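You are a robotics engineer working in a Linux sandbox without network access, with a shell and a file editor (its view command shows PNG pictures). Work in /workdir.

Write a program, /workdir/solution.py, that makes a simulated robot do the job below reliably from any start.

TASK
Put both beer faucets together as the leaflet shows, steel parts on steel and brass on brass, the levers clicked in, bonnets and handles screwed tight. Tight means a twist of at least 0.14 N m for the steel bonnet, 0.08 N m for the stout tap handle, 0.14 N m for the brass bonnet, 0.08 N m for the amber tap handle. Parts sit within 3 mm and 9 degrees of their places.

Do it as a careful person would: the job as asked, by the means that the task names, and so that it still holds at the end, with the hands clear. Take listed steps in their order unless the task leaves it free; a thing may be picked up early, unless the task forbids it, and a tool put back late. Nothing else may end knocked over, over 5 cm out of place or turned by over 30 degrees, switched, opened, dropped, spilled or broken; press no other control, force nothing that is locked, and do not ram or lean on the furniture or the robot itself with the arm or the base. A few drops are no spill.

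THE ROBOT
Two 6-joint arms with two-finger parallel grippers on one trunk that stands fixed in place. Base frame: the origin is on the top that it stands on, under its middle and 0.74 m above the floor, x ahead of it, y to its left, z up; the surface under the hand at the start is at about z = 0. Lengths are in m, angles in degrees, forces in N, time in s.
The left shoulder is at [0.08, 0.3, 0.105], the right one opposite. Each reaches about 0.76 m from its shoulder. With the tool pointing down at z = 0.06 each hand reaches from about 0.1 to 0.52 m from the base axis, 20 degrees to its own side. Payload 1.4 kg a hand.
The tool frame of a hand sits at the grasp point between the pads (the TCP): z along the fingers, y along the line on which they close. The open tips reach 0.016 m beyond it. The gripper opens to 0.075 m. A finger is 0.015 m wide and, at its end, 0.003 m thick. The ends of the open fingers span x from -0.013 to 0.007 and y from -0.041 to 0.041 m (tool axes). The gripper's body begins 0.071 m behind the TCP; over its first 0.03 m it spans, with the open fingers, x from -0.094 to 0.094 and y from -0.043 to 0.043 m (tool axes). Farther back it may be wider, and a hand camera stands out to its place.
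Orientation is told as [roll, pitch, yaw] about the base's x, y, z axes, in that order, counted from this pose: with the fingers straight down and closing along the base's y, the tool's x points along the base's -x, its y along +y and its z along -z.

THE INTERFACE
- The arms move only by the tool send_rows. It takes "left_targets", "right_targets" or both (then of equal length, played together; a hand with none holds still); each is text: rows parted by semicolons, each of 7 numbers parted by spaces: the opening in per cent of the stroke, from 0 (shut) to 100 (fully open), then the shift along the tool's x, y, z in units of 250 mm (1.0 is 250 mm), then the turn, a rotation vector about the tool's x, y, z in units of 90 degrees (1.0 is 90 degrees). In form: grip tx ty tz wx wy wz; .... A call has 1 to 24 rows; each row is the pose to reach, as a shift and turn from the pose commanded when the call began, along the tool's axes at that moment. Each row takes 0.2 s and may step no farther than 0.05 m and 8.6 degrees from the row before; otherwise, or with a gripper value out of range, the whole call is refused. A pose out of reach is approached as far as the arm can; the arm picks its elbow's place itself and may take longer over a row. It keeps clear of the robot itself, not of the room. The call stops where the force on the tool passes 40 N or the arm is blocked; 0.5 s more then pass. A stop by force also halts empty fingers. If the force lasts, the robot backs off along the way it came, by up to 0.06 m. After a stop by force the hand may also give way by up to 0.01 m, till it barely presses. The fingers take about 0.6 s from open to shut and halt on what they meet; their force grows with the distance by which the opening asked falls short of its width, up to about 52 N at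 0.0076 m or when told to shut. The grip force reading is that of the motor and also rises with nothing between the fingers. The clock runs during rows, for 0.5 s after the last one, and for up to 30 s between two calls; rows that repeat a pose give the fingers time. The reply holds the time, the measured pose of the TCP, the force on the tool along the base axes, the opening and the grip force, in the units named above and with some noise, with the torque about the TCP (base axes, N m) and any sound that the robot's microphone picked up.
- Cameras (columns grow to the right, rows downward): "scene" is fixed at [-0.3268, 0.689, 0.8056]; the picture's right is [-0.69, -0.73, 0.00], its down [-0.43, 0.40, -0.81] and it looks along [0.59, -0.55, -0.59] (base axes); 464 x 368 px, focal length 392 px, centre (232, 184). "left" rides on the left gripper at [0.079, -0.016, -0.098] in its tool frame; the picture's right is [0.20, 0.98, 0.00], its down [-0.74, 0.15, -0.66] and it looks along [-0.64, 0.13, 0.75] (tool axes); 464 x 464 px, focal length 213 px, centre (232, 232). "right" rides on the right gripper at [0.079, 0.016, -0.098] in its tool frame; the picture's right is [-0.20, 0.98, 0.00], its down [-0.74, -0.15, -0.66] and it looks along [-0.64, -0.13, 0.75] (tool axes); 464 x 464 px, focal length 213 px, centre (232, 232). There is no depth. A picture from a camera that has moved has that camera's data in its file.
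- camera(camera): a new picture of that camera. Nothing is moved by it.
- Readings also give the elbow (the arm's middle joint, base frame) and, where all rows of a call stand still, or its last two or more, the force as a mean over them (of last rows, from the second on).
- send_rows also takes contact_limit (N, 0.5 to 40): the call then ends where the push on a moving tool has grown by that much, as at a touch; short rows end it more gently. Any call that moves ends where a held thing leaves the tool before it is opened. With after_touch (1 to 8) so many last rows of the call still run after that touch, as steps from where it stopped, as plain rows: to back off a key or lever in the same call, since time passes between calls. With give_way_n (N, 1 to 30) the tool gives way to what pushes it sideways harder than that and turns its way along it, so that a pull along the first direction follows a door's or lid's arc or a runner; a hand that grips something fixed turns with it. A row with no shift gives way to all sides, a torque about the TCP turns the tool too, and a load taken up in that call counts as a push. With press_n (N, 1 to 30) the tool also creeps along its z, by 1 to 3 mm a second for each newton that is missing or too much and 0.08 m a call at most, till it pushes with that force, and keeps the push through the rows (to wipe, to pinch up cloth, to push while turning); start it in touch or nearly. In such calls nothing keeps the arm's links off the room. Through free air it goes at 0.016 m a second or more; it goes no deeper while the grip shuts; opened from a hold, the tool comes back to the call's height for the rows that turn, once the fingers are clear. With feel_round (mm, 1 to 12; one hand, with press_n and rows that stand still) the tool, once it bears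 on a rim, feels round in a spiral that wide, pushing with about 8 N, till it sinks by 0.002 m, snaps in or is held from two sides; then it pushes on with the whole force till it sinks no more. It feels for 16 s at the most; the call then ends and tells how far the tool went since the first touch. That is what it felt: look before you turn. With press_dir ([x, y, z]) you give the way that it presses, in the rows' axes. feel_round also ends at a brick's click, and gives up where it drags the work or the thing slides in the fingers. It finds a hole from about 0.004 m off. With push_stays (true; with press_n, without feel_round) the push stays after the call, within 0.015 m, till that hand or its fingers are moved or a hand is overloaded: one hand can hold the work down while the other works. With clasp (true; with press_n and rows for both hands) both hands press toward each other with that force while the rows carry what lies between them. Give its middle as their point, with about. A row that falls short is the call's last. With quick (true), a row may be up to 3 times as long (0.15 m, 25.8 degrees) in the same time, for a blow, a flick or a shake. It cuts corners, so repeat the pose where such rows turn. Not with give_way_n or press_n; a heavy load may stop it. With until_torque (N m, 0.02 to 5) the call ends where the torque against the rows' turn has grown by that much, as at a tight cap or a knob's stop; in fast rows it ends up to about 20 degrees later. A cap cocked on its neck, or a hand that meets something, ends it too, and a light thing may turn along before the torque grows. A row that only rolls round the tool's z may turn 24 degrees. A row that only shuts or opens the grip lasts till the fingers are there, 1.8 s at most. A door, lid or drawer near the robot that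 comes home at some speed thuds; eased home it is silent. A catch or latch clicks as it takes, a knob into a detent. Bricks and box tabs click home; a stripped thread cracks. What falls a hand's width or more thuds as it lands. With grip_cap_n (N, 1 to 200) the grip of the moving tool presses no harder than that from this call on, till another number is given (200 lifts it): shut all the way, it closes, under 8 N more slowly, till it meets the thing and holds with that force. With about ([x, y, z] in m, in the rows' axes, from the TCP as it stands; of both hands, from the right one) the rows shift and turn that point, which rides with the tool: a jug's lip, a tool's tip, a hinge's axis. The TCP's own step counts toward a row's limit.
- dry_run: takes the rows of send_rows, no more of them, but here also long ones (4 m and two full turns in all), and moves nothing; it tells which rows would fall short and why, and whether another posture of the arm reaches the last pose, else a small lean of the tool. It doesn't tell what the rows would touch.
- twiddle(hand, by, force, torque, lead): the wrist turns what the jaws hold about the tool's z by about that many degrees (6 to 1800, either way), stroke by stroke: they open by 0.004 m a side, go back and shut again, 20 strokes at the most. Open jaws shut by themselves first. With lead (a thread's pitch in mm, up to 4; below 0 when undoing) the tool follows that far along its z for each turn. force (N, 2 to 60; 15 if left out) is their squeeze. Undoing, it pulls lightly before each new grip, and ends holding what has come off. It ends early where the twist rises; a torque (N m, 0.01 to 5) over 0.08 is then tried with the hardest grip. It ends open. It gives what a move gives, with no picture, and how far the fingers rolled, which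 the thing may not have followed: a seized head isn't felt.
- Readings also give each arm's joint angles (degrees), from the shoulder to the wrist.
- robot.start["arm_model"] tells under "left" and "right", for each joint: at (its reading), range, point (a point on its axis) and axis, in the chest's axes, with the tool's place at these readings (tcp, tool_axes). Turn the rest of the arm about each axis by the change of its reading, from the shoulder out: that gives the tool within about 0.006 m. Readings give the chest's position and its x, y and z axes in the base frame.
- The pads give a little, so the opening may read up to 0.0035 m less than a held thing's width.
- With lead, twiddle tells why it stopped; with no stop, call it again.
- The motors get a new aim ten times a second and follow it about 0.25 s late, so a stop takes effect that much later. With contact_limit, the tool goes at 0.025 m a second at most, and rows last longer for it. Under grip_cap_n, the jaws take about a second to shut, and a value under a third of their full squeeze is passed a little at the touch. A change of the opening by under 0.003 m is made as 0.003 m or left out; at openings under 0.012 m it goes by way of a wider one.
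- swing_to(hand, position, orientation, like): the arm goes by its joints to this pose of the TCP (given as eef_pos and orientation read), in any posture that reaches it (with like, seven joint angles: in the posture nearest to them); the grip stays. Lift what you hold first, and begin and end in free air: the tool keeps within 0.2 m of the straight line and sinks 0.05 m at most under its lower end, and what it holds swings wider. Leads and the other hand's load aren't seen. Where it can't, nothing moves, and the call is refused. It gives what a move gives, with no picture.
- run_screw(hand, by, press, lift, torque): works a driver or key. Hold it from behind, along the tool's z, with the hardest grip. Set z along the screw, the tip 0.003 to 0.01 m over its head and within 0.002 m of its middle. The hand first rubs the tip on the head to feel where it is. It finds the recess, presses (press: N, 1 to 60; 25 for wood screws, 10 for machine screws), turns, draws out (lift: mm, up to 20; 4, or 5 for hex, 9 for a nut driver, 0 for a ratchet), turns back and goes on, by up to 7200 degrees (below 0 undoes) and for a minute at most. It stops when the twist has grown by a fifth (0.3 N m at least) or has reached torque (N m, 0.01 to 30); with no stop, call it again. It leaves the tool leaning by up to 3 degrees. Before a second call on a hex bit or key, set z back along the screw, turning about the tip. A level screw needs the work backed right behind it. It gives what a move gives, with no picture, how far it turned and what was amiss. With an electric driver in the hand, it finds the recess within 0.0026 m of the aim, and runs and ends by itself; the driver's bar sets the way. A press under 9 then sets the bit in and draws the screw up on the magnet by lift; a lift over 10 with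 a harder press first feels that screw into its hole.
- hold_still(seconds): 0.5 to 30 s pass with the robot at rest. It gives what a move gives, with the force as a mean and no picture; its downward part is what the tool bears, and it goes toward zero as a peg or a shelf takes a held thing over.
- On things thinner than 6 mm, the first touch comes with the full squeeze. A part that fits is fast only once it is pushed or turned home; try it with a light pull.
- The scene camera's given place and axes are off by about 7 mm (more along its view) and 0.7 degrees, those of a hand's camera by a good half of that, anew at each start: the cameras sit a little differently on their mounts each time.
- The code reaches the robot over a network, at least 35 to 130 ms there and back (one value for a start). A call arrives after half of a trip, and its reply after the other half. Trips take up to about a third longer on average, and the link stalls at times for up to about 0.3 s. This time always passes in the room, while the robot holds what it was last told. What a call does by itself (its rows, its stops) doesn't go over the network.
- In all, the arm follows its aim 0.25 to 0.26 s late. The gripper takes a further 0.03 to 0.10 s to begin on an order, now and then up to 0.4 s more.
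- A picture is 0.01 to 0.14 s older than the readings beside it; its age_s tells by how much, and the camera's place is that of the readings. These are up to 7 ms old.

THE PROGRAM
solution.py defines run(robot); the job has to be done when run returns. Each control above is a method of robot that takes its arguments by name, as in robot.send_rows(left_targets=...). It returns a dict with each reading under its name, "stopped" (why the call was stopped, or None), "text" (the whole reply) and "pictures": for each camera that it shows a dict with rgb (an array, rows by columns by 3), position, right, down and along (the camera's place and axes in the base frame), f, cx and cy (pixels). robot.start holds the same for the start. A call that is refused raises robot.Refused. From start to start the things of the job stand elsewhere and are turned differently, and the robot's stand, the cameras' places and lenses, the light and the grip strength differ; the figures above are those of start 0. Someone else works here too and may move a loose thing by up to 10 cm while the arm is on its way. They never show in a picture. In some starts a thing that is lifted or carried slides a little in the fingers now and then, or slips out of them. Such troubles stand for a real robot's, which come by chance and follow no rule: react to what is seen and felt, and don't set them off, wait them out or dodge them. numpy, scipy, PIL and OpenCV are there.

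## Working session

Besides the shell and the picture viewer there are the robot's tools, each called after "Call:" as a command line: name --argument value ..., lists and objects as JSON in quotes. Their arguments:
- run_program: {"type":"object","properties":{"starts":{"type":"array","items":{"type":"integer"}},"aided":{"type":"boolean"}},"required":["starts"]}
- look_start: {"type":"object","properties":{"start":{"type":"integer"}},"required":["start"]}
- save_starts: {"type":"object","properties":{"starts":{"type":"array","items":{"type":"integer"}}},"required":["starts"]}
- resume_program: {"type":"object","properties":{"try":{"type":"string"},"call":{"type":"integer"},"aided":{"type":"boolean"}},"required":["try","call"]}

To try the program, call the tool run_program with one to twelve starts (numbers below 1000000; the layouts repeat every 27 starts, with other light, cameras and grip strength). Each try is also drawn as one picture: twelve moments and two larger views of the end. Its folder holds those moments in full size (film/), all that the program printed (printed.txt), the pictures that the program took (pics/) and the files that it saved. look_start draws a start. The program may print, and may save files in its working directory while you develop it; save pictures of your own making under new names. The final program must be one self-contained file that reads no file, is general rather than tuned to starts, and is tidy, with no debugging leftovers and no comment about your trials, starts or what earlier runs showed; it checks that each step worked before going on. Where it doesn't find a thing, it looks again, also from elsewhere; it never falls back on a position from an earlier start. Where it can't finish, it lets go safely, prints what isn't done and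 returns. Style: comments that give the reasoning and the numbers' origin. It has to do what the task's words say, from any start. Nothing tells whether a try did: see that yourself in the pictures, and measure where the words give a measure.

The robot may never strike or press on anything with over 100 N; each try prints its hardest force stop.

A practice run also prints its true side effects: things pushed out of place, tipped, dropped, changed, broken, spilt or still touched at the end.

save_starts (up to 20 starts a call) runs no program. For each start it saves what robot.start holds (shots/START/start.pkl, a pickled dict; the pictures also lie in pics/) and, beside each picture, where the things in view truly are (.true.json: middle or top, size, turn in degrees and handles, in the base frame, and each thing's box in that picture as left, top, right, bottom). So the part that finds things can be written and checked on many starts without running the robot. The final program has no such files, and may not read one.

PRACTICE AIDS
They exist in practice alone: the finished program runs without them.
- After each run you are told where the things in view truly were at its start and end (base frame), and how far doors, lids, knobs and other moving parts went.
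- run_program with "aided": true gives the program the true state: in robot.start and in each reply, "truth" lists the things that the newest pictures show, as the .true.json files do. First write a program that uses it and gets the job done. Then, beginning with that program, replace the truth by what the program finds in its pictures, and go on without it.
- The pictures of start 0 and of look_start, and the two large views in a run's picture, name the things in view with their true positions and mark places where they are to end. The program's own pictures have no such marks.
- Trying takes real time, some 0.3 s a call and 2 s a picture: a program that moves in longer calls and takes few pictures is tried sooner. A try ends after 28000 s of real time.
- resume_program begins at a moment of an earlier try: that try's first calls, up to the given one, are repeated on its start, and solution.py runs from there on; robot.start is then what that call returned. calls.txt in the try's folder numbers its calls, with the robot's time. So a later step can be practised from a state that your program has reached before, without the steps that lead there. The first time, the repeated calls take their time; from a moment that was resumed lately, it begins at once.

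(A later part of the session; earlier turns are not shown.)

```bash
cd /workdir && cat src/d_arm.py
```

```text
# ======================================================================================
# One arm: its calibrated model, its moves and its camera
# ======================================================================================

STROKE = 0.075
ROW_SHIFT, ROW_TURN = 0.04, 8 * DEG  # a little under the interface's limits for one row

# What self-calibration estimates for each arm, and how large each error may be: the
# camera's mount (shift, turn), the joints' zeros, the foot (shift, tilt), the links' give.
MOUNT, ZEROS, FOOT_SHIFT, FOOT_TILT, GIVE = (slice(0, 6), slice(6, 12), slice(12, 15),
                                             slice(15, 17), slice(17, 23))
ERROR_SPREAD = np.r_[[4 * MM] * 3, [0.4 * DEG] * 3, [2 * DEG] * 6, [2.5 * MM] * 3,
                     [1 * DEG] * 2, [0.1] * 6]
# Half the play in each gear: a link trails its motor by this much. What then remains
# unexplained in a single pose is JOINT_NOISE.
PLAY = np.array([0.125, 0.03, 0.02, 0.02, 0.045, 0.025]) * DEG
JOINT_NOISE = np.array([0.07, 0.025, 0.03, 0.035, 0.035, 0.025]) * DEG
# Friction holds a motor this far short of its aim.
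FRICTION = np.array([0.25, 0.42, 0.42, 0.36, 0.38, 0.25]) * DEG
# A swing that dies away leaves each joint in the middle of its friction band.
DITHER = np.outer([1, -1, 0.9, -0.8, 0.7, -0.6, 0.4, 0], [0.7, 1, -1, 1, -1, 0.7]) * 0.55 * DEG
STIFFNESS = np.array([80.0, 80.0, 80.0, 10.0, 10.0, 10.0])  # N m per radian behind the aim
NO_LOAD = np.zeros((0, 4))


class Trouble(Exception):
    """A step went wrong; the caller may try again another way."""


def true_pose(side, motors, errors, trail=0.0):
    """Where the tool truly is at these motor angles."""
    q = motors + errors[ZEROS] + sag(side, motors) * (1 + errors[GIVE]) + trail
    tcp, axes = forward(side, q)
    tilt, foot = from_rotvec(np.r_[errors[FOOT_TILT], 0]), arm_foot(side) * [1, 1, 0]
    return (tcp - foot) @ tilt.T + foot + errors[FOOT_SHIFT], tilt @ axes


def true_camera(side, motors, errors, trail=0.0):
    tcp, axes = true_pose(side, motors, errors, trail)
    place, turned = camera_mount(side, errors[MOUNT])
    return tcp + axes @ place, axes @ turned


class Arm:
    def __init__(self, robot, side):
        self.robot, self.side = robot, side
        self.name = "left" if side > 0 else "right"
        self.errors = np.zeros(len(ERROR_SPREAD))
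        self.trail = np.zeros(6)
        self.motors = None
        self.read(robot.start)
        self.aim = self.motors.copy()
        self.opening = STROKE
        self.refused = np.zeros((0, 6))  # postures in which the robot would meet itself
        self.load = NO_LOAD  # balls that cover a held thing, in the tool frame
        self.heard = []

    def read(self, reply):
        told = Rotation.from_euler("xyz", reply[self.name + "_orientation"], degrees=True)
        motors = inverse(self.side, np.array(reply[self.name + "_eef_pos"], float),
                         told.as_matrix() @ FINGERS_DOWN)
        if not np.isfinite(motors).all():
            motors = np.delete(reply[self.name + "_joint angles"], 2) * DEG
        if self.motors is not None:
            self.trail = np.clip(self.trail - (motors - self.motors), -PLAY, PLAY)
        self.motors, self.reply = motors, reply
        self.width = reply[self.name + "_grip_width"]
        self.force = np.array(reply[self.name + "_wrist_force"], float)

    def pose(self):
        return true_pose(self.side, self.motors, self.errors, self.trail)

    def motors_for(self, tcp, axes):
        """Motor angles that truly bring the tool to these poses; NaN where out of reach."""
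        tilt = from_rotvec(np.r_[self.errors[FOOT_TILT], 0])
        foot = arm_foot(self.side) * [1, 1, 0]
        q = inverse(self.side, (tcp - foot - self.errors[FOOT_SHIFT]) @ tilt + foot, tilt.T @ axes)
        q = q - self.errors[ZEROS]
        return q - sag(self.side, q - sag(self.side, q)) * (1 + self.errors[GIVE])

    def rows(self, aims):
        origin, origin_axes = forward(self.side, self.aim)
        tcps, axes = forward(self.side, aims)
        turns = to_rotvec(origin_axes.T @ axes)
        for k in range(1, len(turns)):
            if np.linalg.norm(turns[k] - turns[k - 1]) > np.pi:  # go on past half a turn
                turns[k] -= 2 * np.pi * unit(turns[k])
        rows = np.c_[np.full(len(aims), 100 * np.clip(self.opening / STROKE, 0, 1)),
                     (tcps - origin) @ origin_axes / 0.25, turns / (np.pi / 2)]
        return {self.name + "_targets": "; ".join(" ".join(f"{value:.6f}" for value in row)
                                                  for row in rows)}

    def balks_at(self, path):
        """The first posture on this path that the robot would refuse to take, or None."""
        knots = np.r_[[self.aim], path]
        lengths = np.r_[0, np.cumsum(abs(np.diff(knots, axis=0)).max(1) + 1e-6)]
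        count = int(np.clip(lengths[-1] / (6 * DEG), 1, 24 - len(path)))
        stops = np.union1d(np.linspace(0, lengths[-1], count + 1), lengths)[1:]
        aims = np.stack([np.interp(stops, lengths, joint) for joint in knots.T], 1)
        try:
            row = re.search(r"fall short: row (\d+)", self.robot.dry_run(**self.rows(aims))["text"])
        except self.robot.Refused:
            return None  # too long to be tried at once; the move itself will tell
        return aims[int(row.group(1)) - 1] if row else None

    def play(self, aims, opening=None, **options):
        """Sends motor aims as rows, one each. Gives the reason for a stop, or None."""
        aims = np.atleast_2d(aims)
        if opening is not None:
            self.opening = opening
        for first in range(0, len(aims), 24):
            batch = aims[first:first + 24]
            try:
                reply = self.robot.send_rows(**self.rows(batch), **options)
            except self.robot.Refused as refusal:
                raise Trouble(f"a move was refused ({refusal})") from refusal
            for aim in batch:
                # Follow each motor through its friction to know on which side the play lies.
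                motors = np.clip(self.motors, aim - FRICTION, aim + FRICTION)
                self.trail = np.clip(self.trail - (motors - self.motors), -PLAY, PLAY)
                self.motors = motors
            self.read(reply)
            self.heard.append(str(reply.get("heard", "")))
            fell_short = next((key for key in reply if "out of reach" in key), None)
            if reply["stopped"] or fell_short:
                self.aim = self.motors.copy()
                return reply["stopped"] or fell_short
            self.aim = batch[-1].copy()
        return None

    def follow(self, path, opening=None, pace=1.0, rest=1, **options):
        """Moves through these motor angles, in rows no longer than `pace` times the limit."""
        aims, last = [], self.aim
        for goal in np.atleast_2d(path):
            tcps, axes = forward(self.side, np.linspace(last, goal, 21))
            turns = np.linalg.norm(to_rotvec(axes[:-1].transpose(0, 2, 1) @ axes[1:]), axis=1)
            shifts = np.linalg.norm(np.diff(tcps, axis=0), axis=1)
            count = int(np.ceil(20 * max(shifts.max() / ROW_SHIFT, turns.max() / ROW_TURN) / pace))
            aims += list(np.linspace(last, goal, max(count, 1) + 1)[1:])
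            last = goal
        return self.play(aims + [last] * rest, opening, **options)

    def pushing(self, motors, push):
        """Aims that make the fingertips press down with this force at these motor angles."""
        tcps, axes = forward(self.side, motors[..., None, :] + 1e-6 * np.eye(7, 6, -1))
        heights = tcps[..., 2] + 0.015 * axes[..., 2, 2]
        return motors - push * (heights[..., 1:] - heights[..., :1]) / 1e-6 / STIFFNESS

    def trace(self, tcps, axes, push=0.0, opening=None):
        """Moves through close poses, each motor's aim leading by as much as friction holds it."""
        path = self.motors_for(tcps, axes)
        if joint_room(path).min() < 0:
            raise Trouble("a pose is out of reach")
        lead = FRICTION * np.clip(np.diff(np.r_[[self.motors], path], axis=0) / (0.04 * DEG), -1, 1)
        stop = self.play(self.pushing(path, push) + lead, opening)
        if stop:
            raise Trouble(f"the {self.name} hand was stopped: {stop}")

    def glide(self, tcp, axes, step=4 * MM):
        """Moves along a straight line, by `step` (and 0.6 degrees for each mm of it) a row."""
        start, start_axes = true_pose(self.side, self.motors, self.errors)
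        spin = to_rotvec(axes @ start_axes.T)
        count = int(max(np.linalg.norm(tcp - start), np.linalg.norm(spin) / DEG / 0.6 * MM) / step) + 1
        share = np.arange(1, count + 1)[:, None] / count
        self.trace(start + share * (tcp - start), from_rotvec(share * spin) @ start_axes)

    def shift(self, way):
        tcp, axes = self.pose()
        self.glide(tcp + way, axes)

    def settle(self, tcp, axes, point, tolerance):
        """Shakes the joints loose till a point of the tool frame is where this pose puts it."""
        goal, bias = self.motors_for(tcp, axes), np.zeros(6)
        for attempt in range(6):
            now, now_axes = self.pose()
            if np.linalg.norm((now - tcp + (now_axes - axes) @ point) * [1, 1, 0.5]) < tolerance:
                break
            if attempt:
                bias -= 0.5 * (self.motors - goal)
            self.play(goal + bias + DITHER * (-1)**attempt)

    def relax(self):
        """Takes the push off whatever the hand touches, so that it won't jump when let go."""
        self.play([self.motors] * 2)

    def open(self, opening):
        self.play([self.aim] * 2, opening)

    def shut(self, force):
        self.play([self.aim] * 2, 0.0, grip_cap_n=force)

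    def look(self):
        """A new picture of the hand camera, posed by the calibrated model."""
        return self.posed(self.robot.camera(camera=self.name)["pictures"][self.name])

    def posed(self, picture):
        view = View(picture)
        view.side, view.motors, view.trail = self.side, self.motors.copy(), self.trail.copy()
        view.opening = self.width
        return self.repose(view)

    def repose(self, view):
        view.place, view.axes = true_camera(self.side, view.motors, self.errors, view.trail)
        view.blocked = gripper_mask(view, camera_mount(self.side, self.errors[MOUNT]), view.opening)
        return view


# ======================================================================================
# The room: what stands where, and paths that keep clear of it
# ======================================================================================

LITTER = 30 * MM  # nothing loose is higher than a lying handle (28 mm)


class Room:
    def __init__(self, arms):
        self.arms = arms
        self.solids = {}
        self.place_robot()
        self.random = np.random.default_rng(0)

    def place_robot(self):
        self.solids["robot"] = MAST + [
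            solid for side, arm in self.arms.items()
            for solid in foot_solids((arm_foot(side) + arm.errors[FOOT_SHIFT]) * [1, 1, 0])]

    def distance(self, points, ignore=(), beyond=0.05):
        """Distance of points from the nearest solid; exact only up to `beyond`."""
        flat = points.reshape(-1, 3)
        nearest = np.full(len(flat), beyond + 0.1)
        for name, solids in self.solids.items():
            for solid in solids if name not in ignore else ():
                extent = (abs(solid.axes) @ solid.half[[0, -2, -1]]) + solid.pad + beyond
                near = np.flatnonzero(abs(flat[:, 0] - solid.middle[0]) < extent[0])
                near = near[(abs(flat[near, 1:] - solid.middle[1:]) < extent[1:]).all(1)]
                nearest[near] = np.minimum(nearest[near], solid.distance(flat[near]))
        return nearest.reshape(points.shape[:-1])

    def balls(self, arm, motors, opening=None, load=None):
        hand = hand_balls(arm.side, max(arm.opening, arm.width) if opening is None else opening)
        hand = np.concatenate([hand, arm.load if load is None else load])
        tcp, axes = true_pose(arm.side, motors, arm.errors)
        links, radii = link_balls(arm.side, motors)
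        places = tcp[..., None, :] + hand[:, :3] @ axes.swapaxes(-1, -2)
        return np.concatenate([links, places], -2), np.r_[radii, hand[:, 3]]

    def clearance(self, arm, motors, opening=None, load=None, ignore=(), working=False):
        """The least gap between the arm, with what it holds, and all else, for each posture.

        On its way the arm keeps above whatever may lie about. While `working` its fingertips
        may reach the table, and the other arm is taken to be out of the way.
        """
        motors = np.atleast_2d(motors)
        gaps = np.full(len(motors), -1.0)
        usable = joint_room(motors) > 0.7 * DEG
        if not usable.any():
            return gaps
        places, radii = self.balls(arm, motors[usable], opening, load)
        # The upper arm stands on its foot, so it counts only as an obstacle for the hand.
        upper, lower, hand = slice(0, 4), slice(4, None), slice(8, None)
        floor = np.where(radii < 5 * MM, -5 * MM, 0) if working else np.full(len(radii), LITTER)
        gap = np.minimum(self.distance(places[:, lower], ignore, 0.09),
                         places[:, lower, 2] - floor[lower])
        own = np.linalg.norm(places[:, hand, None] - places[:, None, upper], axis=-1)
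        gap = np.minimum((gap - radii[lower]).min(1),
                         (own - radii[hand, None] - radii[upper]).min((1, 2)))
        for posture in arm.refused:
            gap = np.minimum(gap, 0.25 * (np.linalg.norm(motors[usable] - posture, axis=1) - 5 * DEG))
        other = self.arms[-arm.side]
        theirs, their_radii = self.balls(other, other.motors)
        if working:
            theirs, their_radii = theirs[:1], their_radii[:1]
        squares = ((places**2).sum(-1)[..., None] + (theirs**2).sum(-1) - 2 * places @ theirs.T)
        apart = (np.sqrt(np.maximum(squares, 0)) - their_radii).min(-1) - radii
        # The robot keeps its arms apart by itself, and would cut a move short to do so.
        gaps[usable] = np.minimum(gap, apart.min(1) - 0.015)
        return gaps

    def route(self, arm, goal, margin=0.015):
        """Way points in motor angles from the arm's place to the goal (RRT-Connect)."""
        ends = np.clip([arm.aim, goal], JOINT_MIN + 1 * DEG, JOINT_MAX - 1 * DEG)
        # An end that lies close to something may be left no closer than it is.
        end_gaps = np.minimum(self.clearance(arm, ends), margin) - 1.5 * MM

        def free(a, b):
            steps = np.linspace(a, b, int(abs(b - a).max() / (1.5 * DEG)) + 2)
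            away = abs(steps[:, None] - ends).max(-1)
            needed = np.minimum(end_gaps + 0.05 * np.maximum(away - 2 * DEG, 0), margin).min(1)
            return all((self.clearance(arm, steps[k::4]) >= needed[k::4]).all()
                       for k in (2, 0, 1, 3) if k < len(steps))

        if free(*ends):
            return [goal]
        trees = [([end], [None]) for end in ends]
        low = np.maximum(np.minimum(ends.min(0), [-20 * DEG] * 6) - 25 * DEG, JOINT_MIN)
        high = np.minimum(ends.max(0) + 25 * DEG, JOINT_MAX)
        low[2:5] = np.maximum(ends.min(0)[2:5] - 45 * DEG, JOINT_MIN[2:5])
        for attempt in range(1500):
            target = self.random.uniform(low, high)
            reached = []
            for nodes, parents in trees if attempt % 2 else trees[::-1]:
                nearest = int(np.linalg.norm(np.array(nodes) - target, axis=1).argmin())
                if not reached:
                    way = target - nodes[nearest]
                    stride = self.random.uniform(5, 30) * DEG
                    target = nodes[nearest] + way * min(1, stride / abs(way).max())
                if not free(nodes[nearest], target):
                    break
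                nodes.append(target)
                parents.append(nearest)
                reached.append(target)
            if len(reached) == 2:
                break
        else:
            raise Trouble("no free way for the arm")
        halves = []
        for nodes, parents in trees:
            at, half = len(nodes) - 1, []
            while at is not None:
                half.append(nodes[at])
                at = parents[at]
            halves.append(half)
        path, short = halves[0][::-1] + halves[1][1:], []
        while len(path) > 1:
            skip = next(k for k in range(len(path) - 1, 0, -1) if k == 1 or free(path[0], path[k]))
            path = path[skip:]
            short.append(path[0])
        return short

    def travel(self, arm, goal, opening=None, pace=1.0):
        """Moves to the goal. The robot keeps more room to itself than the balls do, so ask it."""
        if opening is not None:
            arm.opening = opening
        arm.refused = arm.refused[:0]
        try:
            for _ in range(8):
                path = self.route(arm, goal)
                refused = arm.balks_at(path)
                if refused is None:
                    break
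                if abs(refused - goal).max() < 4 * DEG:
                    raise Trouble("the arm would meet the robot there")
                arm.refused = np.r_[arm.refused, [refused]]
            else:
                raise Trouble("no way past the robot itself")
        finally:
            arm.refused = arm.refused[:0]
        stop = arm.follow(path, pace=pace)
        if stop:
            raise Trouble(f"the {arm.name} arm was stopped on its way: {stop}")

    def viewpoints(self, arm, target, distances, slants, count=4000, margin=0.02, spot=(232, 125)):
        """Free postures from which the hand camera has the target near a pixel clear of the jaws.

        `slants` bound the ray's angle from straight down. Gives motor angles and camera places.
        """
        facing = self.random.uniform(-np.pi, np.pi, count)
        slant = self.random.uniform(*slants, count)
        rays = heading(facing) * np.sin(slant)[:, None] - UP * np.cos(slant)[:, None]
        eyes = target - rays * self.random.uniform(*distances, (count, 1))
        place, turned = camera_mount(arm.side, arm.errors[MOUNT])
        in_tool = axes_about(turned @ [(spot[0] - 232) / 213, (spot[1] - 232) / 213, 1])
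        spin = self.random.uniform(-np.pi, np.pi, count)
        axes = turn(2, facing) @ turn(1, np.pi - slant) @ turn(2, spin) @ in_tool.T
        motors = arm.motors_for(eyes - axes @ place, axes)
        keep = np.flatnonzero((joint_room(motors) > 4 * DEG) & (abs(motors[:, 4] - np.pi / 2) < 1.15))
        keep = keep[:300]
        keep = keep[self.clearance(arm, motors[keep]) > margin]
        return motors[keep], eyes[keep]

    def in_sight(self, arm, motors, eyes, target, ignore=()):
        """Whether neither a solid nor the arm itself stands between each eye and the target."""
        rays = eyes[:, None] + np.linspace(0.1, 0.93, 16)[:, None] * (target - eyes)[:, None]
        places, radii = link_balls(arm.side, motors)
        own = np.linalg.norm(rays[:, :, None] - places[:, None, :8], axis=-1) - radii[:8]
        return (self.distance(rays, ignore).min(1) > 2 * MM) & (own.min((1, 2)) > 0)

    def visit(self, arm, postures, merit):
        """Goes to the best of these postures that can be reached; tells whether there was one."""
        for k in np.argsort(-merit)[:4]:
            try:
                self.travel(arm, postures[k])
                return True
            except Trouble:
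                continue
        return False

    def park(self, arm):
        """Takes the hand to its own side, above the boards and short of the cards."""
        goal = arm.motors_for(np.array([0.28, 0.36 * arm.side, 0.2]),
                              tool_axes(10 * DEG * arm.side, 30 * DEG))
        if abs(arm.motors - goal).max() > 3 * DEG:
            self.travel(arm, goal)
```

```bash
cd /workdir && cat src/g_scene.py src/f_find.py
```

```text
# ======================================================================================
# The scene: looking at the table, and keeping track of what lies where
# ======================================================================================

BALL = unit(np.array([way for way in np.ndindex(3, 3, 3) if way != (1, 1, 1)]) - 1.0)
# Everything within the arms' working reach, up to the cards.
TABLE_SPOTS = np.stack(np.meshgrid(np.arange(-0.01, 0.535, 0.015), np.arange(-0.465, 0.47, 0.015),
                                   [0.005]), -1).reshape(-1, 3)
TABLE_EDGE = Solid.box((-0.2, -0.7, 0), (-0.035, 0.7, 0.03))
FOUND = 0.27  # contrast along an outline: parts show 0.35 to 0.9, chance fits stay under 0.2


class Scene:
    def __init__(self, robot):
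        self.robot = robot
        self.arms = {side: Arm(robot, side) for side in (1, -1)}
        self.room = Room(self.arms)
        self.calibration = Calibration(self.arms)
        self.parts = make_parts()
        self.mats = {1: None, -1: None}
        self.cards, self.boards = [], []
        # Until they are seen, the stand and the cards get all the room that they might take.
        self.room.solids["stand"] = [Solid.box((0.13, -0.21, 0), (0.42, 0.21, 0.135))]
        self.room.solids["cards"] = [Solid.box((0.45, -0.7, 0), (0.8, 0.7, 0.3))]

    def put(self, part, foot, axis=UP):
        """Records where a part is; a foot of None says that this isn't known."""
        part.foot, part.axis = foot, axis
        self.room.solids[part.name] = [] if foot is None else part.solids()

    def loose_parts(self):
        return [part for part in self.parts if part.faucet is None and part.foot is not None]

    def snapshot(self, arm):
        view = arm.look()
        view.postures = {side: (other.motors.copy(), other.width) for side, other in self.arms.items()}
        return view

    def prepare(self, view):
        """Masks what hides the table in a view, and sorts its colours."""
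        self.arms[view.side].repose(view)
        fixed = self.room.solids["robot"] + self.room.solids["stand"]
        bodies = [hull for solid in fixed for hull in [solid.hull(1.5 * MM)]
                  if hull[:, 2].max() > LITTER]
        for side, (motors, width) in view.postures.items():
            places, radii = self.room.balls(self.arms[side], motors, width, NO_LOAD)
            keep = np.arange(len(radii)) < 8 if side == view.side else radii > 3 * MM
            bodies += list(places[keep, None] + 1.1 * radii[keep, None, None] * BALL)
        view.blocked |= view.silhouette(bodies)
        self.mats[view.side] = paint(view, self.mats[view.side])
        return view

    def look(self, arm):
        return self.prepare(self.snapshot(arm))

    def calibrate(self):
        """Has each hand camera view the stand from a dozen unlike postures. Gives the views."""
        room, calibration, views = self.room, self.calibration, []
        for arm in self.arms.values():
            calibration.measure_mount(arm, [arm.posed(self.robot.start["pictures"][arm.name])])
            arm.follow([arm.motors_for(np.array([0.33, 0.3 * arm.side, 0.15]), tool_axes(0, 10 * DEG))])
        for arm in self.arms.values():
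            own, good = [], 0
            for _ in range(24):
                if good == 0:
                    postures, eyes = room.viewpoints(arm, np.array([0.3, 0, 0.1]), (0.28, 0.33),
                                                     (25 * DEG, 55 * DEG), margin=0.03)
                    merit = -abs(postures - arm.motors).max(1) - 5 * (eyes[:, 2] < 0.28)
                else:
                    middle = stand_frame(calibration.stand)[0] + 0.07 * UP
                    postures, eyes = room.viewpoints(arm, middle, (0.17, 0.30), (10 * DEG, 60 * DEG))
                    merit = -0.25 * abs(postures - arm.motors).max(1)
                if own:
                    # The first steps are small, so that the model so far still finds the edges.
                    used = np.array([view.motors for view in own])
                    novelty = np.linalg.norm(postures[:, None] - used, axis=-1).min(1)
                    merit += np.minimum(novelty, 0.5 if good < 3 else np.inf) * (1 if good else 3)
                if not room.visit(arm, postures, merit):
                    continue
                own.append(self.snapshot(arm))
                reaches = (10, 7, 5, 3, 2, 1.5) if good < 4 else (4, 3, 2, 1.5)
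                if calibration.sight(own[-1], good == 0, reaches):
                    good += 1
                    if good in (3, 12):
                        calibration.measure_mount(arm, own)
                    calibration.solve()
                    room.solids["stand"] = [solid.moved(*stand_frame(calibration.stand))
                                            for solid in stand_solids()]
                if good == 12:
                    break
            if good < 7:
                raise Trouble(f"the {arm.name} camera can't make out the faucet stand")
            views += own
            room.place_robot()
            room.park(arm)
        return [self.prepare(view) for view in views]

    def survey(self, spots, views=()):
        """Adds views till each spot was seen from two sides, as far as the arms can manage."""
        room, views = self.room, list(views)
        others = [name for name in room.solids if name not in ("robot", "stand")]
        spots = spots[room.distance(spots, others) > 12 * MM]
        tries = np.zeros(len(spots))

        def ways_from(view):
            way = view.place - spots
            distance = np.linalg.norm(way, axis=1)
            good = (view.shows(view.pixels(spots), 8) & (distance < 0.36)
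                    & (way[:, 2] > 0.55 * distance) & (way @ view.axes[:, 2] < -0.02))
            return np.where(good[:, None], unit(way), np.nan)

        ways = [np.full(spots.shape, np.nan)] + [ways_from(view) for view in views]
        for arm in self.arms.values():
            for _ in range(25):
                count = np.isfinite(ways).all(-1).sum(0)
                mean = np.nansum(ways, 0) / np.maximum(count, 1)[:, None]
                spread = np.sqrt(np.nansum((ways - mean)**2, (0, 2)))
                need = 0.5 * (count == 0) + 0.5 * ramp(spread, 0.35, 0)
                need *= (need > 0.15) & (tries < 2) & (spots[:, 1] * arm.side > -0.03)
                if not need.any():
                    break
                needy = np.flatnonzero(need)
                nearness = np.exp(-(level_distance(spots[needy, None], spots[needy]) / 0.09)**2)
                k = needy[(nearness @ need[needy]).argmax()]
                tries[level_distance(spots, spots[k]) < 0.025] += 1
                room.park(self.arms[-arm.side])
                if self.view_from_afar(arm, spots[k], [way[k] for way in ways], others):
                    views.append(self.look(arm))
                    ways.append(ways_from(views[-1]))
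        return views

    def view_from_afar(self, arm, spot, earlier_ways, ignore):
        postures, eyes = self.room.viewpoints(arm, spot, (0.2, 0.3), (0, 45 * DEG), 8000)
        clear = self.room.in_sight(arm, postures, eyes, spot, ignore)
        postures, ways = postures[clear], unit(eyes[clear] - spot)
        novelty = np.linalg.norm(ways[:, None] - np.nan_to_num(earlier_ways, nan=9), axis=-1).min(1)
        return self.room.visit(arm, postures, np.minimum(novelty, 0.6) - 0.3 * np.arccos(ways[:, 2])
                               - 0.1 * abs(postures - arm.motors).max(1))

    def take_stock(self, views):
        """Finds the cards, the boards and all parts that aren't on a faucet."""
        map_ = Map(views)
        self.cards = find_cards(map_) or self.cards
        if self.cards:
            self.room.solids["cards"] = [card_solid(card) for card in self.cards]
        self.boards = sum(find_boards(map_, self.fixtures() + self.cards), [])
        self.room.solids["boards"] = self.boards
        for part in self.loose_parts():
            self.put(part, None)
        self.find_missing(map_)

    def fixtures(self):
        return self.room.solids["stand"] + [solid for solid in self.room.solids["robot"]
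                                            if solid.hull()[:, 2].min() < 0.01]

    def find_missing(self, map_):
        background = {"black": self.fixtures(), "grey": self.fixtures() + self.boards}
        for part in self.parts:
            if part.foot is None and part.faucet is None:
                known = self.cards + [TABLE_EDGE] + [solid for other in self.loose_parts()
                                                     for solid in other.solids()]
                contrast, foot, axis = find_part(map_, part, known, background)
                if contrast > FOUND:
                    self.put(part, foot, axis)

    def look_round(self, middle):
        """Finds anew what lies round a place, after a part wasn't there or one was in the way."""
        # A part may have been moved by 0.1 m, and reaches up to 0.05 m from its middle.
        views = self.survey(TABLE_SPOTS[level_distance(TABLE_SPOTS, middle) < 0.15])
        for part in self.loose_parts():
            if level_distance(part.middle(), middle) < 0.11:
                self.put(part, None)
        self.find_missing(Map(views))

    def close_views(self, arm, part):
        """Two near pictures of a part from directions well apart."""
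        middle, views = part.middle(), []
        nearest = 0.09 + part.is_rod * part.shape.length / 3
        for extra in (0.05, 0.05, 0.15, 0.15):
            postures, eyes = self.room.viewpoints(arm, middle, (nearest, nearest + extra),
                                                  (15 * DEG, 50 * DEG), 20000, 12 * MM)
            clear = self.room.in_sight(arm, postures, eyes, middle + 4 * MM * UP, [part.name])
            postures, eyes = postures[clear], eyes[clear]
            merit = -np.linalg.norm(eyes - middle, axis=1) - 0.02 * abs(postures - arm.motors).max(1)
            for view in views:
                merit += 0.1 * np.linalg.norm(unit(eyes - middle) - unit(view.place - middle), axis=1)
            if self.room.visit(arm, postures, merit):
                views.append(self.look(arm))
            if len(views) == 2:
                break
        return views

    def refit(self, part, views, reaches=(12, 8, 5, 3, 2, 1.5), sink=2 * MM, either_way=False):
        """Refines a part's pose; tells whether the last view, and most others, still show it."""
        spread = [5 * MM, 5 * MM, sink], 5 * DEG * part.is_rod
        guesses = [(part.foot, part.axis)]
        if either_way and part.is_rod:
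            guesses.append((part.foot + part.shape.length * part.axis, -part.axis))
        foot, axis, contrasts = max((part.fit(views, *guess, *spread, reaches) for guess in guesses),
                                    key=lambda fit: np.nansum(fit[2]))
        seen = contrasts[np.isfinite(contrasts)]
        if not len(seen) or min(seen[-1], np.median(seen)) < 0.75 * FOUND:
            return False
        self.put(part, foot, axis)
        return True


# ======================================================================================
# Finding things. Colours are judged against the green mat in the same picture, which
# takes out each camera's exposure and colour cast.
# ======================================================================================

GREY_FROM_MAT = np.array([0.2, 0.12])  # log red/green and blue/green of anything colourless
PAINTS = ("grey", "white", "black", "brass", "red", "blue")


def ramp(x, zero, one):
    return np.clip((x - zero) / (one - zero), 0, 1)


def paint(view, mat):
    """Gives the view a share of each paint for each pixel; returns the mat's log colour."""
    logs = np.log(cv2.GaussianBlur(view.rgb, (0, 0), 0.5) + 8)
    light, tint = logs[..., 1], logs[..., ::2] - logs[..., 1:2]
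    pixels = np.stack(np.meshgrid(*[np.arange(4.0, side, 6) for side in light.shape[::-1]]), -1)
    on_table = level_distance(view.on_level(pixels, 0), STAND_GUESS) < 0.5
    colours = sample(np.dstack([light, tint]), pixels[on_table & view.shows(pixels)])
    if mat is None:
        colours = colours[(colours[:, 1] < -0.07) & (colours[:, 2] < -0.05)]
    else:
        colours = colours[np.linalg.norm(colours[:, 1:] - mat[1:], axis=1) < 0.07]
    if len(colours) > 150:
        mat = np.median(colours, 0)
    elif mat is None:
        raise Trouble("the mat isn't in view")
    light, tint = light - mat[0], tint - mat[1:]
    red, blue = tint[..., 0], tint[..., 1]
    # The ramps run from the mat's and grey's scatter to the lower quartile of each material.
    paints = {"brass": ramp(-blue, 0.08, 0.5), "blue": ramp(blue - red, 0.1, 0.65),
              "red": ramp(red, 0.35, 0.8) * ramp(blue, -0.4, -0.25)}
    paints["grey"] = (ramp(tint @ GREY_FROM_MAT / (GREY_FROM_MAT @ GREY_FROM_MAT), 0.1, 0.9)
                      * ramp(sum(paints.values()), 0.5, 0))
    paints["white"] = paints["grey"] * ramp(light, -0.1, 0.2)
    paints["black"] = paints["grey"] * ramp(light, -0.05, -0.7)
    view.paints = np.dstack([255 * paints[name] for name in PAINTS]).astype(np.uint8)
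    return mat


class Part:
    """A thing to be fitted. `foot` and `axis` tell where it lies, as far as that is known."""

    def __init__(self, name, shape, paints, mirrors=False):
        self.name, self.shape, self.mirrors = name, shape, mirrors
        self.paints = [PAINTS.index(name) for name in paints]
        self.is_rod = shape.length > 0.03
        self.foot = self.axis = None
        self.faucet = None  # once it is on one

    def lowest(self):
        """The height of the part's lowest point."""
        heights, radii = self.shape.profile.T
        slant = np.hypot(*self.axis[:2])
        return (self.foot[2] + heights * self.axis[2] - radii * slant).min()

    def middle(self):
        return self.foot + self.shape.length / 2 * self.axis

    def solids(self):
        ends = {LEVER: (0, 6.5, 21, 60.8), HANDLE: (0, 15, 45, 75, 104)}.get(self.shape)
        ends = np.array(ends) * MM if ends else (0, self.shape.length)
        return [Solid.rod(self.foot + low * self.axis, self.foot + high * self.axis,
                          self.shape.radius_at(np.linspace(low, high, 9)).max())
                for low, high in zip(ends, ends[1:])]

    def share(self, paints):
        return np.minimum(paints[..., self.paints].sum(-1, dtype=np.float32) / 255, 1)

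    def outline(self, view, foot, axes):
        eye = (view.place - foot) @ axes
        spacing = 1.5 * np.linalg.norm(eye) / view.f
        edges = (self.shape.horizon(eye, axes[2], spacing) if self.mirrors
                 else self.shape.edges(eye, spacing))
        return Edges(edges.points, edges.tangents, edges.outward, -1)

    def fit(self, views, foot, axis, shifts, turns, reaches, frame=np.eye(3)):
        """Refines a pose. Gives it with the contrast (0 to 1) along its outline in each view.

        `shifts` and `turns` are the pose's spreads along and about the axes of `frame`.
        """
        views = [view.showing(100 * self.share(view.paints)) for view in views]
        pivot = self.shape.length / 2 * UP
        middle, start = foot + pivot[2] * axis, axes_about(axis)

        def pose(x):
            axes = from_rotvec(frame @ x[3:6]) @ start
            return middle + frame @ x[:3] - axes @ pivot, axes

        def placed(edges, x):
            # Blur swells or shrinks an outline all round; x[6] takes that up.
            return Edges(edges.points + x[6] * edges.outward, edges.tangents, edges.outward,
                         edges.polarity).moved(*pose(x))

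        def model(x):
            return [(view, None, placed(edges, x),
                     lambda y, view=view, edges=edges: view.pixels(placed(edges, y).points))
                    for view in views for edges in [self.outline(view, *pose(x))]]

        spread = np.r_[np.ones(3) * shifts, np.ones(3) * turns + 1e-5, 0.15 * MM]
        x = fit_edges(model, spread, reaches).x
        contrasts = []
        for view, _, edges, _ in model(x):
            pixels, normals = edges.in_picture(view)
            seen = view.shows(pixels)
            inner, outer = (sample(view.rgb, (pixels + off * normals)[seen]) for off in (-1.2, 1.8))
            contrasts.append((inner - outer).mean() / 100 if seen.mean() > 0.3 else np.nan)
        return pose(x)[0], pose(x)[1][:, 2], np.array(contrasts)


def make_parts():
    """The twelve parts, the larger of each colour first."""
    return [Part("amber handle", HANDLE, ("red", "brass")), Part("stout handle", HANDLE, ("black",)),
            Part("brass bonnet", BONNET, ("brass",)), Part("brass lever", LEVER, ("brass",)),
            Part("brass collar", COLLAR, ("brass",)),
            Part("first cup", CUP, ("blue",)), Part("second cup", CUP, ("blue",)),
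            Part("steel bonnet", BONNET, ("grey",), True), Part("steel lever", LEVER, ("grey",), True),
            Part("first seat", SEAT, ("grey",)), Part("second seat", SEAT, ("grey",)),
            Part("steel collar", COLLAR, ("grey",), True)]


class Map:
    """Paints on level planes, averaged over views. What lies in a plane adds up sharply."""

    CELL = 1.3 * MM
    CORNER, SIZE = np.array([-0.07, -0.54]), (831, 531)  # rows run along x, columns along y

    def __init__(self, views):
        self.views, self.levels = views, {}
        rows, columns = np.indices(self.SIZE[::-1])
        self.points = np.dstack([self.CORNER + self.CELL * np.dstack([rows, columns]), 0 * rows])

    def level(self, z):
        """The mean paints (0 to 255) in this plane, and how well each cell was seen."""
        if z not in self.levels:
            total = np.zeros(self.SIZE[::-1] + (len(PAINTS) + 1,), np.float32)
            for view in self.views:
                pixels = np.indices(view.blocked.shape)[::-1].transpose(1, 2, 0)
                steep = np.maximum(-view.rays(pixels)[..., 2], 0)
                # Steep rays smear tall things least; near ones show most detail.
                weight = steep**7 * (0.25 / view.place[2])**3 * view.shows(pixels)
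                layers = np.dstack([view.paints * weight[..., None], weight]).astype(np.float32)
                to_plane = np.c_[[0, self.CELL, 0], [self.CELL, 0, 0],
                                 np.r_[self.CORNER, z] - view.place]
                camera = np.c_[view.f * np.eye(3, 2), np.r_[view.centre, 1]] @ view.axes.T
                for first in (0, 4):
                    total[..., first:first + 4] += cv2.warpPerspective(
                        layers[..., first:first + 4], camera @ to_plane, self.SIZE,
                        flags=cv2.INTER_LINEAR | cv2.WARP_INVERSE_MAP)
            self.levels[z] = total[..., :-1] / np.maximum(total[..., -1:], 0.01), total[..., -1]
        return self.levels[z]

    def cells(self, points):
        return (points[:, 1::-1] - self.CORNER[::-1]) / self.CELL

    def footprint(self, solids, margin):
        mask = np.zeros(self.SIZE[::-1], np.uint8)
        for solid in solids:
            cells = self.cells(solid.hull(margin))
            cv2.fillConvexPoly(mask, cv2.convexHull((4 * cells).astype(np.int32)), 1, shift=2)
        return mask > 0

    def match(self, image, depth, reach, yaws, count):
        """The best places and yaws for a footprint in an image of shares.

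        depth(x, y) tells how far a point lies within the footprint. A match is filled inside
        and empty in a band around; cells that are NaN count as undecided.
        """
        undecided = np.isnan(image).astype(np.float32)
        image = np.nan_to_num(image, nan=0.35).astype(np.float32)
        side = int(reach / self.CELL) + 5
        x, y = self.CELL * (np.indices((2 * side + 1,) * 2) - side)
        best, best_yaw = np.full(image.shape, -1.0), np.zeros(image.shape)
        for yaw in yaws:
            inside = depth(x * np.cos(yaw) + y * np.sin(yaw), y * np.cos(yaw) - x * np.sin(yaw))
            core, band = inside > 0, (inside < -2 * MM) & (inside > -6 * MM)
            score = cv2.filter2D(image, -1, core / core.sum() - 0.7 * band / band.sum())
            score[cv2.filter2D(undecided, -1, core / core.sum()) > 0.7] = 0
            best_yaw[score > best] = yaw
            best = np.maximum(best, score)
        found = []
        for _ in range(count):
            cell = np.unravel_index(best.argmax(), best.shape)
            found.append((best[cell], self.points[cell], best_yaw[cell]))
            best[level_distance(self.points, self.points[cell]) < max(reach, 12 * MM)] = -1
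        return found

    def best_views(self, point, count):
        """Near views of the point, from directions as different as may be."""
        views = [view for view in self.views if view.shows(view.pixels(point), 10)
                 and (point - view.place) @ view.axes[:, 2] > 0]
        ways = np.array([view.place - point for view in views]).reshape(-1, 3)
        merit, chosen = np.sqrt(abs(unit(ways)[:, 2])) / np.linalg.norm(ways, axis=1), []
        for _ in range(min(count, len(views))):
            chosen.append(merit.argmax())
            merit *= np.minimum(np.linalg.norm(unit(ways) - unit(ways[chosen[-1]]), axis=1), 0.5)**0.3
        return [views[k] for k in chosen]


BOARD_HALF = np.array([60, 35, 5]) * MM


def find_boards(map_, known):
    """Solids for each drying board: its slab, its socket and its peg."""
    paints, _ = map_.level(10 * MM)
    white = paints[..., PAINTS.index("white")] / 255
    white[map_.footprint(known, 0)] = 0
    boards = []
    for score, middle, yaw in map_.match(
            white, lambda x, y: np.minimum(BOARD_HALF[0] - abs(x), BOARD_HALF[1] - abs(y)),
            0.07, np.arange(0, 180, 2) * DEG, 2):
        if score > 0.45:
            # The socket's shaded bore tells that end from the peg's.
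            ends = [middle + 30 * MM * heading(yaw + flip) for flip in (0, np.pi)]
            socket, peg = sorted(ends, key=lambda end: white[
                level_distance(map_.points, end) < 13 * MM].mean())
            boards.append([Solid(middle + BOARD_HALF * UP, BOARD_HALF, turn(2, yaw)),
                           Solid.rod(socket, socket + 27 * MM * UP, 14 * MM),
                           Solid.rod(peg, peg + 27 * MM * UP, 6 * MM)])
    return boards


def find_cards(map_):
    """The footprints of the leaflet and the card, which stand at the table's far side."""
    paints, seen = map_.level(2 * MM)
    taken = ((paints[..., [0, 3, 4, 5]].sum(-1) > 150) & (seen > 0.01)).astype(np.uint8)
    taken = cv2.morphologyEx(taken, cv2.MORPH_CLOSE, np.ones((3, 3)))
    taken = cv2.morphologyEx(taken, cv2.MORPH_OPEN,
                             cv2.getStructuringElement(cv2.MORPH_ELLIPSE, (27, 27)))
    count, labels = cv2.connectedComponents(taken)
    cards = []
    for label in range(1, count):
        points = map_.points[labels == label]
        if points[:, 0].max() < 0.58:  # a board or the stand: cards run on past the map's edge
            continue
        hull = points[cv2.convexHull(points[:, :2].astype(np.float32), returnPoints=False)[:, 0]]
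        sides = np.roll(hull, -1, 0) - hull
        # Going round the hull anticlockwise, its front runs toward -y.
        front = (-sides[:, 1] - abs(sides[:, 0])).argmax()
        axes = turn(2, azimuth(sides[front]) + np.pi / 2)
        local = (points - hull[front]) @ axes
        across = local[local[:, 0] < 0.04, 1]
        low, high = across.min() - 0.01, across.max() + 0.01
        low, high = (low, high + 0.3) if hull[front, 1] > 0 else (low - 0.3, high)
        cards.append(Solid.box((0, low, 0), (0.3, high, 2 * MM)).moved(hull[front], axes))
    return cards


def card_solid(footprint):
    """The room that a card takes: 0.3 m high, and leaning back by more than 15 degrees."""
    depth, width, _ = footprint.half
    return Solid.box((0, -width, -0.1), (0.3, width, 0.31)).moved(
        footprint.middle - depth * footprint.axes[:, 0], footprint.axes @ turn(1, 15 * DEG))


def find_part(map_, part, known, background):
    """The best pose for this part outside the known solids, led by its contrast.

    `background` names, by paint, the solids that have that paint themselves.
    """
    shape, guesses = part.shape, []
    alike = map_.footprint(background.get(PAINTS[part.paints[0]], []), 1.5 * MM)
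    heights = {HANDLE: (13, 22), LEVER: (9, 17)}.get(shape, [shape.length / MM])
    for z in np.array(heights).round() * MM:
        paints, seen = map_.level(z)
        image = part.share(paints)
        image[(seen < 0.01) | alike | map_.footprint(known, 1.5 * MM)] = np.nan
        if part.is_rod:
            def depth(x, y):
                return np.minimum(shape.radius_at(x + shape.length / 2) - abs(y) - 0.8 * MM,
                                  shape.length / 2 - abs(x))
            found = map_.match(image, depth, shape.length / 2, np.arange(0, 360, 6) * DEG, 3)
            guesses += [(score, middle + (z - 2 * MM) * UP - shape.length / 2 * axis, axis)
                        for score, middle, yaw in found for axis in (heading(yaw), -heading(yaw))]
        else:
            def depth(x, y):
                off = np.hypot(x, y)
                return np.where(off < 5 * MM, -1 * MM, shape.radius - off)
            found = map_.match(image, depth, shape.radius, [0], 5)
            guesses += [(score, middle, UP) for score, middle, _ in found]
    best = (0.0, None, None)
    enough = max(0.12, 0.4 * max(guess[0] for guess in guesses))
    for score, foot, axis in guesses:
        views = map_.best_views(foot + shape.length / 2 * axis, 6)
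        if score > enough and views:
            spread = (4 * MM, 6 * DEG) if part.is_rod else ([2 * MM, 2 * MM, 0.5 * MM], 0)
            foot, axis, contrasts = part.fit(views, foot, axis, *spread, (4, 3, 3, 2, 1.5))
            spine = foot + np.linspace(0, shape.length, 9)[:, None] * axis
            if all(solid.distance(spine[4]) > 0 for solid in known):
                # An outline that a fixture of the same paint could lend it counts half.
                lent = sample(alike.astype(np.float32), map_.cells(spine)).mean()
                contrast = np.median(np.nan_to_num(contrasts)) * (1 - lent**2 / 2)
                best = max(best, (contrast, foot, axis), key=lambda pose: pose[0])
    return best
```

```bash
cd /workdir && cat dev/r1.py dev/res.sh dev/mk.sh dev/h.py dev/lib.py dev/sub.py dev/plot.py; cat runs/036_start0/log.txt | cut -c1-160
```

```text
import traceback
STEPS=[(k,i) for k in('seat','lever','cup','bonnet','collar','handle') for i in(0,1)]
def h_hold(h,view,hold,tag='hold'):
    r=h.scene.robot; f,a=hold.part_pose(h.arm); mid=f+a*h.part.shape.length/2; t=true_of(r,h.part,mid); name=f'{r.n:04d}_{tag}'
    overlay(view,[(h.part.shape,*h.hold.part_pose(h.arm)),(h.part.shape,f,a)],name,*((120,2) if h.part.is_rod else (40,6)))
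    v=copy.copy(view); v.rgb=v.rgb.astype(np.uint8); dump((v,h.part,h.hold,hold,h.arm.pose(),t),name+'.pkl')
    if t: log('  true',tag,(mid-t['centre'])/MM,'tilt %.0f/%d'%(np.arccos(a[2])/DEG,t['tilt']))
def h_over(job,faucet):
    h=job.hands; h_hold(h,job.scene.look(h.arm),h.hold,'over')
class Halt(Exception): pass
def h_lowered(job,faucet,facing):
    if job.hands.part.shape is HANDLE: job.facing=facing; checkpoint(job,'handle'); raise Halt
HOOKS.update(hold=h_hold,over=h_over,lowered=h_lowered)
def steps(job,first=0):
    r=job.scene.robot
    for n,(kind,i) in list(enumerate(STEPS))[first:]:
        f=job.faucets[i]; log('=====',n,kind,f.metal,'call',r.n,'t',r.last['time'])
        try: job.fit(kind,f)
        except Halt: return
        except Exception: traceback.print_exc(); log(traceback.format_exc()); return
        p=job.part_for(kind,f); a=min(job.arms.values(),key=lambda a:level_distance(a.pose()[0],f.rim)); snap(a.look(),f'{r.n:04d}_done'); t=true_of(r,p,p.middle())
        if t: log('  done',t['centre'],t['tilt'],(p.middle()-t['centre'])/MM)
        dump((job,r.n,r.truth),f'ck{n+1}.pkl'); log('CK',n+1,r.n)
def run(robot):
    job=Job(Proxy(robot)); job.look_over(); job.scene.calibration.sightings=[]; r=job.scene.robot
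    dump((job,r.n,r.truth),'ck0.pkl'); log('CK',0,r.n,[p.name for p in job.scene.parts if p.foot is None]); steps(job)
#!/bin/bash
# res.sh TRY N [extra file]: build a solution that resumes from checkpoint N of that try
cd /workdir; cat > tmp/res.py <<EOT
def run(robot):
    r=Proxy(robot); job,r.n,r.truth=load('/workdir/runs/$1/ck$2.pkl',r); steps(job,$2)
EOT
dev/mk.sh dev/r1.py tmp/res.py $3; grep "^CK $2 " runs/$1/log.txt
#!/bin/bash
cd /workdir; cat src/*.py dev/h.py "$@" > solution.py

# ---------------- dev harness (not part of the final program) ----------------
import pickle,os,time,sys
np.set_printoptions(precision=2,suppress=True,linewidth=200)
VERBOSE=False
class Proxy:
    def __init__(s,robot):
        s.r=robot; s.start=robot.start; s.Refused=robot.Refused; s.n=0; s.truth={}; s.last=robot.start; s.log=[]; s.note(robot.start)
    def note(s,rep):
        if 'time' in rep: s.last=rep
        s.seen=rep.get('truth') or []
        if isinstance(s.seen,dict): s.seen=s.seen.get('things',[])
        for t in s.seen:
            L=s.truth.setdefault(t['name'],[]); two=t['name'] in('lever seat','bearing cup','drying board')
            if not two: L[:]=[t]; continue
            d=[np.linalg.norm(np.array(o['centre'])-t['centre']) for o in L]
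            if d and min(d)<0.01: L[int(np.argmin(d))]=t
            else: L.append(t)
    def __getattr__(s,name):
        f=getattr(s.r,name)
        def call(**k):
            s.n+=1; rep=f(**k); s.note(rep)
            if name=='dry_run' and 'short' in rep['text'] and VERBOSE: print('DRY',rep['text'][:260],len(str(k).split(';')),str(k).split(';')[-1])
            return rep
        return call
class P_(pickle.Pickler):
    def persistent_id(s,o):
        if isinstance(o,Proxy): return 'robot'
        if isinstance(o,Shape): return next(n for n in('SEAT','CUP','COLLAR','BONNET','LEVER','HANDLE') if globals()[n].length==o.length)
        if isinstance(o,type) and globals().get(o.__name__) is o and o.__name__!='Rotation': return o.__name__
        return None
def dump(o,path):
    with open(path,'wb') as f: P_(f).dump(o)
def load(path,robot=None):
    class U(pickle.Unpickler):
        def persistent_load(s,k): return robot if k=='robot' else globals()[k]
    with open(path,'rb') as f: return U(f).load()
def startno(): return os.path.basename(os.getcwd()).split('start')[-1]
def checkpoint(job,name):
    r=job.scene.robot; job.scene.calibration.sightings=[]; dump((job,r.n,r.truth),f'/workdir/ck/{name}_{startno()}.pkl'); print('CK',name,os.path.basename(os.getcwd()),'call',r.n,'t',r.last['time'])
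def restore(robot,name):
    r=Proxy(robot); job,r.n,r.truth=load(f'/workdir/ck/{name}_{startno()}.pkl',r); return job
def snap(view,name): cv2.imwrite(name+'.png',view.rgb[...,::-1].astype(np.uint8))

def log(*a): print(*a,file=LOGF,flush=True)
LOGF=open('log.txt','w') if 'start' in os.path.basename(os.getcwd()) else sys.stdout
HOOKS={}
def hook(name,*a):
    if name in HOOKS: HOOKS[name](*a)
TN={'amber handle':'amber tap handle','stout handle':'stout tap handle','first cup':'bearing cup','second cup':'bearing cup','first seat':'lever seat','second seat':'lever seat'}
def true_of(robot,part,near):
    L=[t for t in robot.seen if t['name']==TN.get(part.name,part.name)]
    return min(L,key=lambda t:np.linalg.norm(t['centre']-near)) if L else None
def overlay(v,items,name,half=40,z=6):
    c=v.pixels(items[0][1]+items[0][2]*min(items[0][0].length/2,0.03))
    M=np.array([[z,0,z*(half-c[0])],[0,z,z*(half-c[1])]]); im=cv2.warpAffine(v.rgb,M,(2*half*z,)*2,flags=cv2.INTER_CUBIC).clip(0,255).astype(np.uint8)[...,::-1].copy()
    for (shape,place,axis),col in zip(items,[(0,0,255),(0,255,0),(255,255,0)]):
        axes=axes_about(axis); e=shape.edges((v.place-place)@axes,1.5*MM).moved(place,axes)
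        for a in v.pixels(e.points)@M[:,:2].T+M[:,2]: cv2.circle(im,tuple((a*16).astype(int)),14,col,-1,cv2.LINE_AA,4)
    cv2.imwrite(name+'.png',im)
import glob,sys
sys.path.insert(0,'/workdir/dev')
for _f in sorted(glob.glob('/workdir/src/*.py'))+['/workdir/dev/h.py']: exec(compile(open(_f).read(),_f,'exec'))
import plot
if 'Job' not in globals():
    class Job: pass
def use(f): exec(compile(open('/workdir/dev/'+f).read().split('\nif __name__')[0].split('\n',1)[1],f,'exec'),globals())
def ld(k,name='sur'):
    job,n,truth=load(f'/workdir/ck/{name}_{k}.pkl'); job.truth=truth
    for v in getattr(job,'views',[]): v.rgb=v.rgb.astype(np.float32)
    return job
def sub(f,a,b,n=1):
    f='/workdir/'+f; s=open(f).read(); assert a in s,(f,a); open(f,'w').write(s.replace(a,b) if n==0 else s.replace(a,b,n))
def cut(f,a,b,new):
    f='/workdir/'+f; s=open(f).read(); i=s.index(a); j=s.index(b,i) if b else len(s); open(f,'w').write(s[:i]+new+s[j:])
import cv2,numpy as np
COL=[(0,0,220),(0,150,0),(220,0,0),(0,160,220),(200,0,200),(160,160,0),(0,0,0)]
def plot(ys,title='',w=400,h=240,xs=None,dots=True):
    im=np.full((h,w,3),255,np.uint8); ys=[np.asarray(y,float) for y in ys]
    xs=[np.arange(len(y)) for y in ys] if xs is None else [np.asarray(x,float) for x in xs]
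    lo,hi=min(np.nanmin(y) for y in ys),max(np.nanmax(y) for y in ys); hi+=1e-9; a,b=min(x.min() for x in xs),max(x.max() for x in xs)+1e-9
    if lo<0<hi: yy=int(h-15-(0-lo)/(hi-lo)*(h-35)); cv2.line(im,(0,yy),(w,yy),(200,200,200))
    for k,(x,y) in enumerate(zip(xs,ys)):
        p=np.c_[35+(x-a)/(b-a)*(w-45),h-15-(y-lo)/(hi-lo)*(h-35)]; p=p[np.isfinite(p).all(1)].astype(np.int32)
        if dots!='only': cv2.polylines(im,[p],False,COL[k%7],1,cv2.LINE_AA)
        if dots:
            for q in p: cv2.circle(im,tuple(map(int,q)),2,COL[k%7],-1)
    for t,p in[(title,(60,12)),('%.3g'%hi,(0,25)),('%.3g'%lo,(0,h-15)),('%.3g'%a,(35,h-2)),('%.3g'%b,(w-45,h-2))]: cv2.putText(im,t,p,0,0.4,(0,0,0))
    return im
def grid(ims,cols,path='/workdir/tmp/m.png'):
    h=max(i.shape[0] for i in ims); w=max(i.shape[1] for i in ims)
    W=np.zeros((h*((len(ims)+cols-1)//cols),w*cols,3),np.uint8)
    for k,i in enumerate(ims): W[h*(k//cols):h*(k//cols)+i.shape[0],w*(k%cols):w*(k%cols)+i.shape[1]]=i
    cv2.imwrite(path,W)
===== 8 collar steel call 685 t 1187.4
steel collar left lean 22 merit 0.95 
felt -0.4 seen -0.9
hold [-0.23  0.   -0.3 ] -3.9 [0.61]
  true hold [ 3.44 -3.33  0.27] tilt 4/1
  true over [ 5.34 -0.52 -0.17] tilt 0/4
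sink [0. 0.] [ 1.04  0.55 26.33]
sink [0. 0.] [ 0.99 -0.04  9.3 ]
  done [0.235, 0.11, 0.147] 0 [ 4.51 -0.07  0.2 ]
CK 9 717
===== 9 collar brass call 717 t 1238.5
brass collar right lean 22 merit 1.00 
felt -0.2 seen 0.8
hold [-1.03  0.    0.64] 0.1 [0.64]
  true hold [ 4.56  1.11 -0.12] tilt 1/1
  true over [ 4.41  1.08 -0.47] tilt 1/1
sink [0. 0.] [ 0.07 -0.13 24.74]
sink [0. 0.] [ 0.5  -0.24  8.91]
  done [0.235, -0.011, 0.147] 0 [3.96 0.93 0.2 ]
CK 10 754
===== 10 handle steel call 754 t 1296.4
stout handle left lean 64 merit 0.97 
felt 0.1 seen 1.4
hold [-0.09 -0.    2.83] -2.9 [0.4]
  true hold [4.37 0.02 1.1 ] tilt 85/87
  true over [ 3.73  0.39 -1.17] tilt 0/3
sink [0. 0.] [ 0.67  1.28 29.5 ]
```

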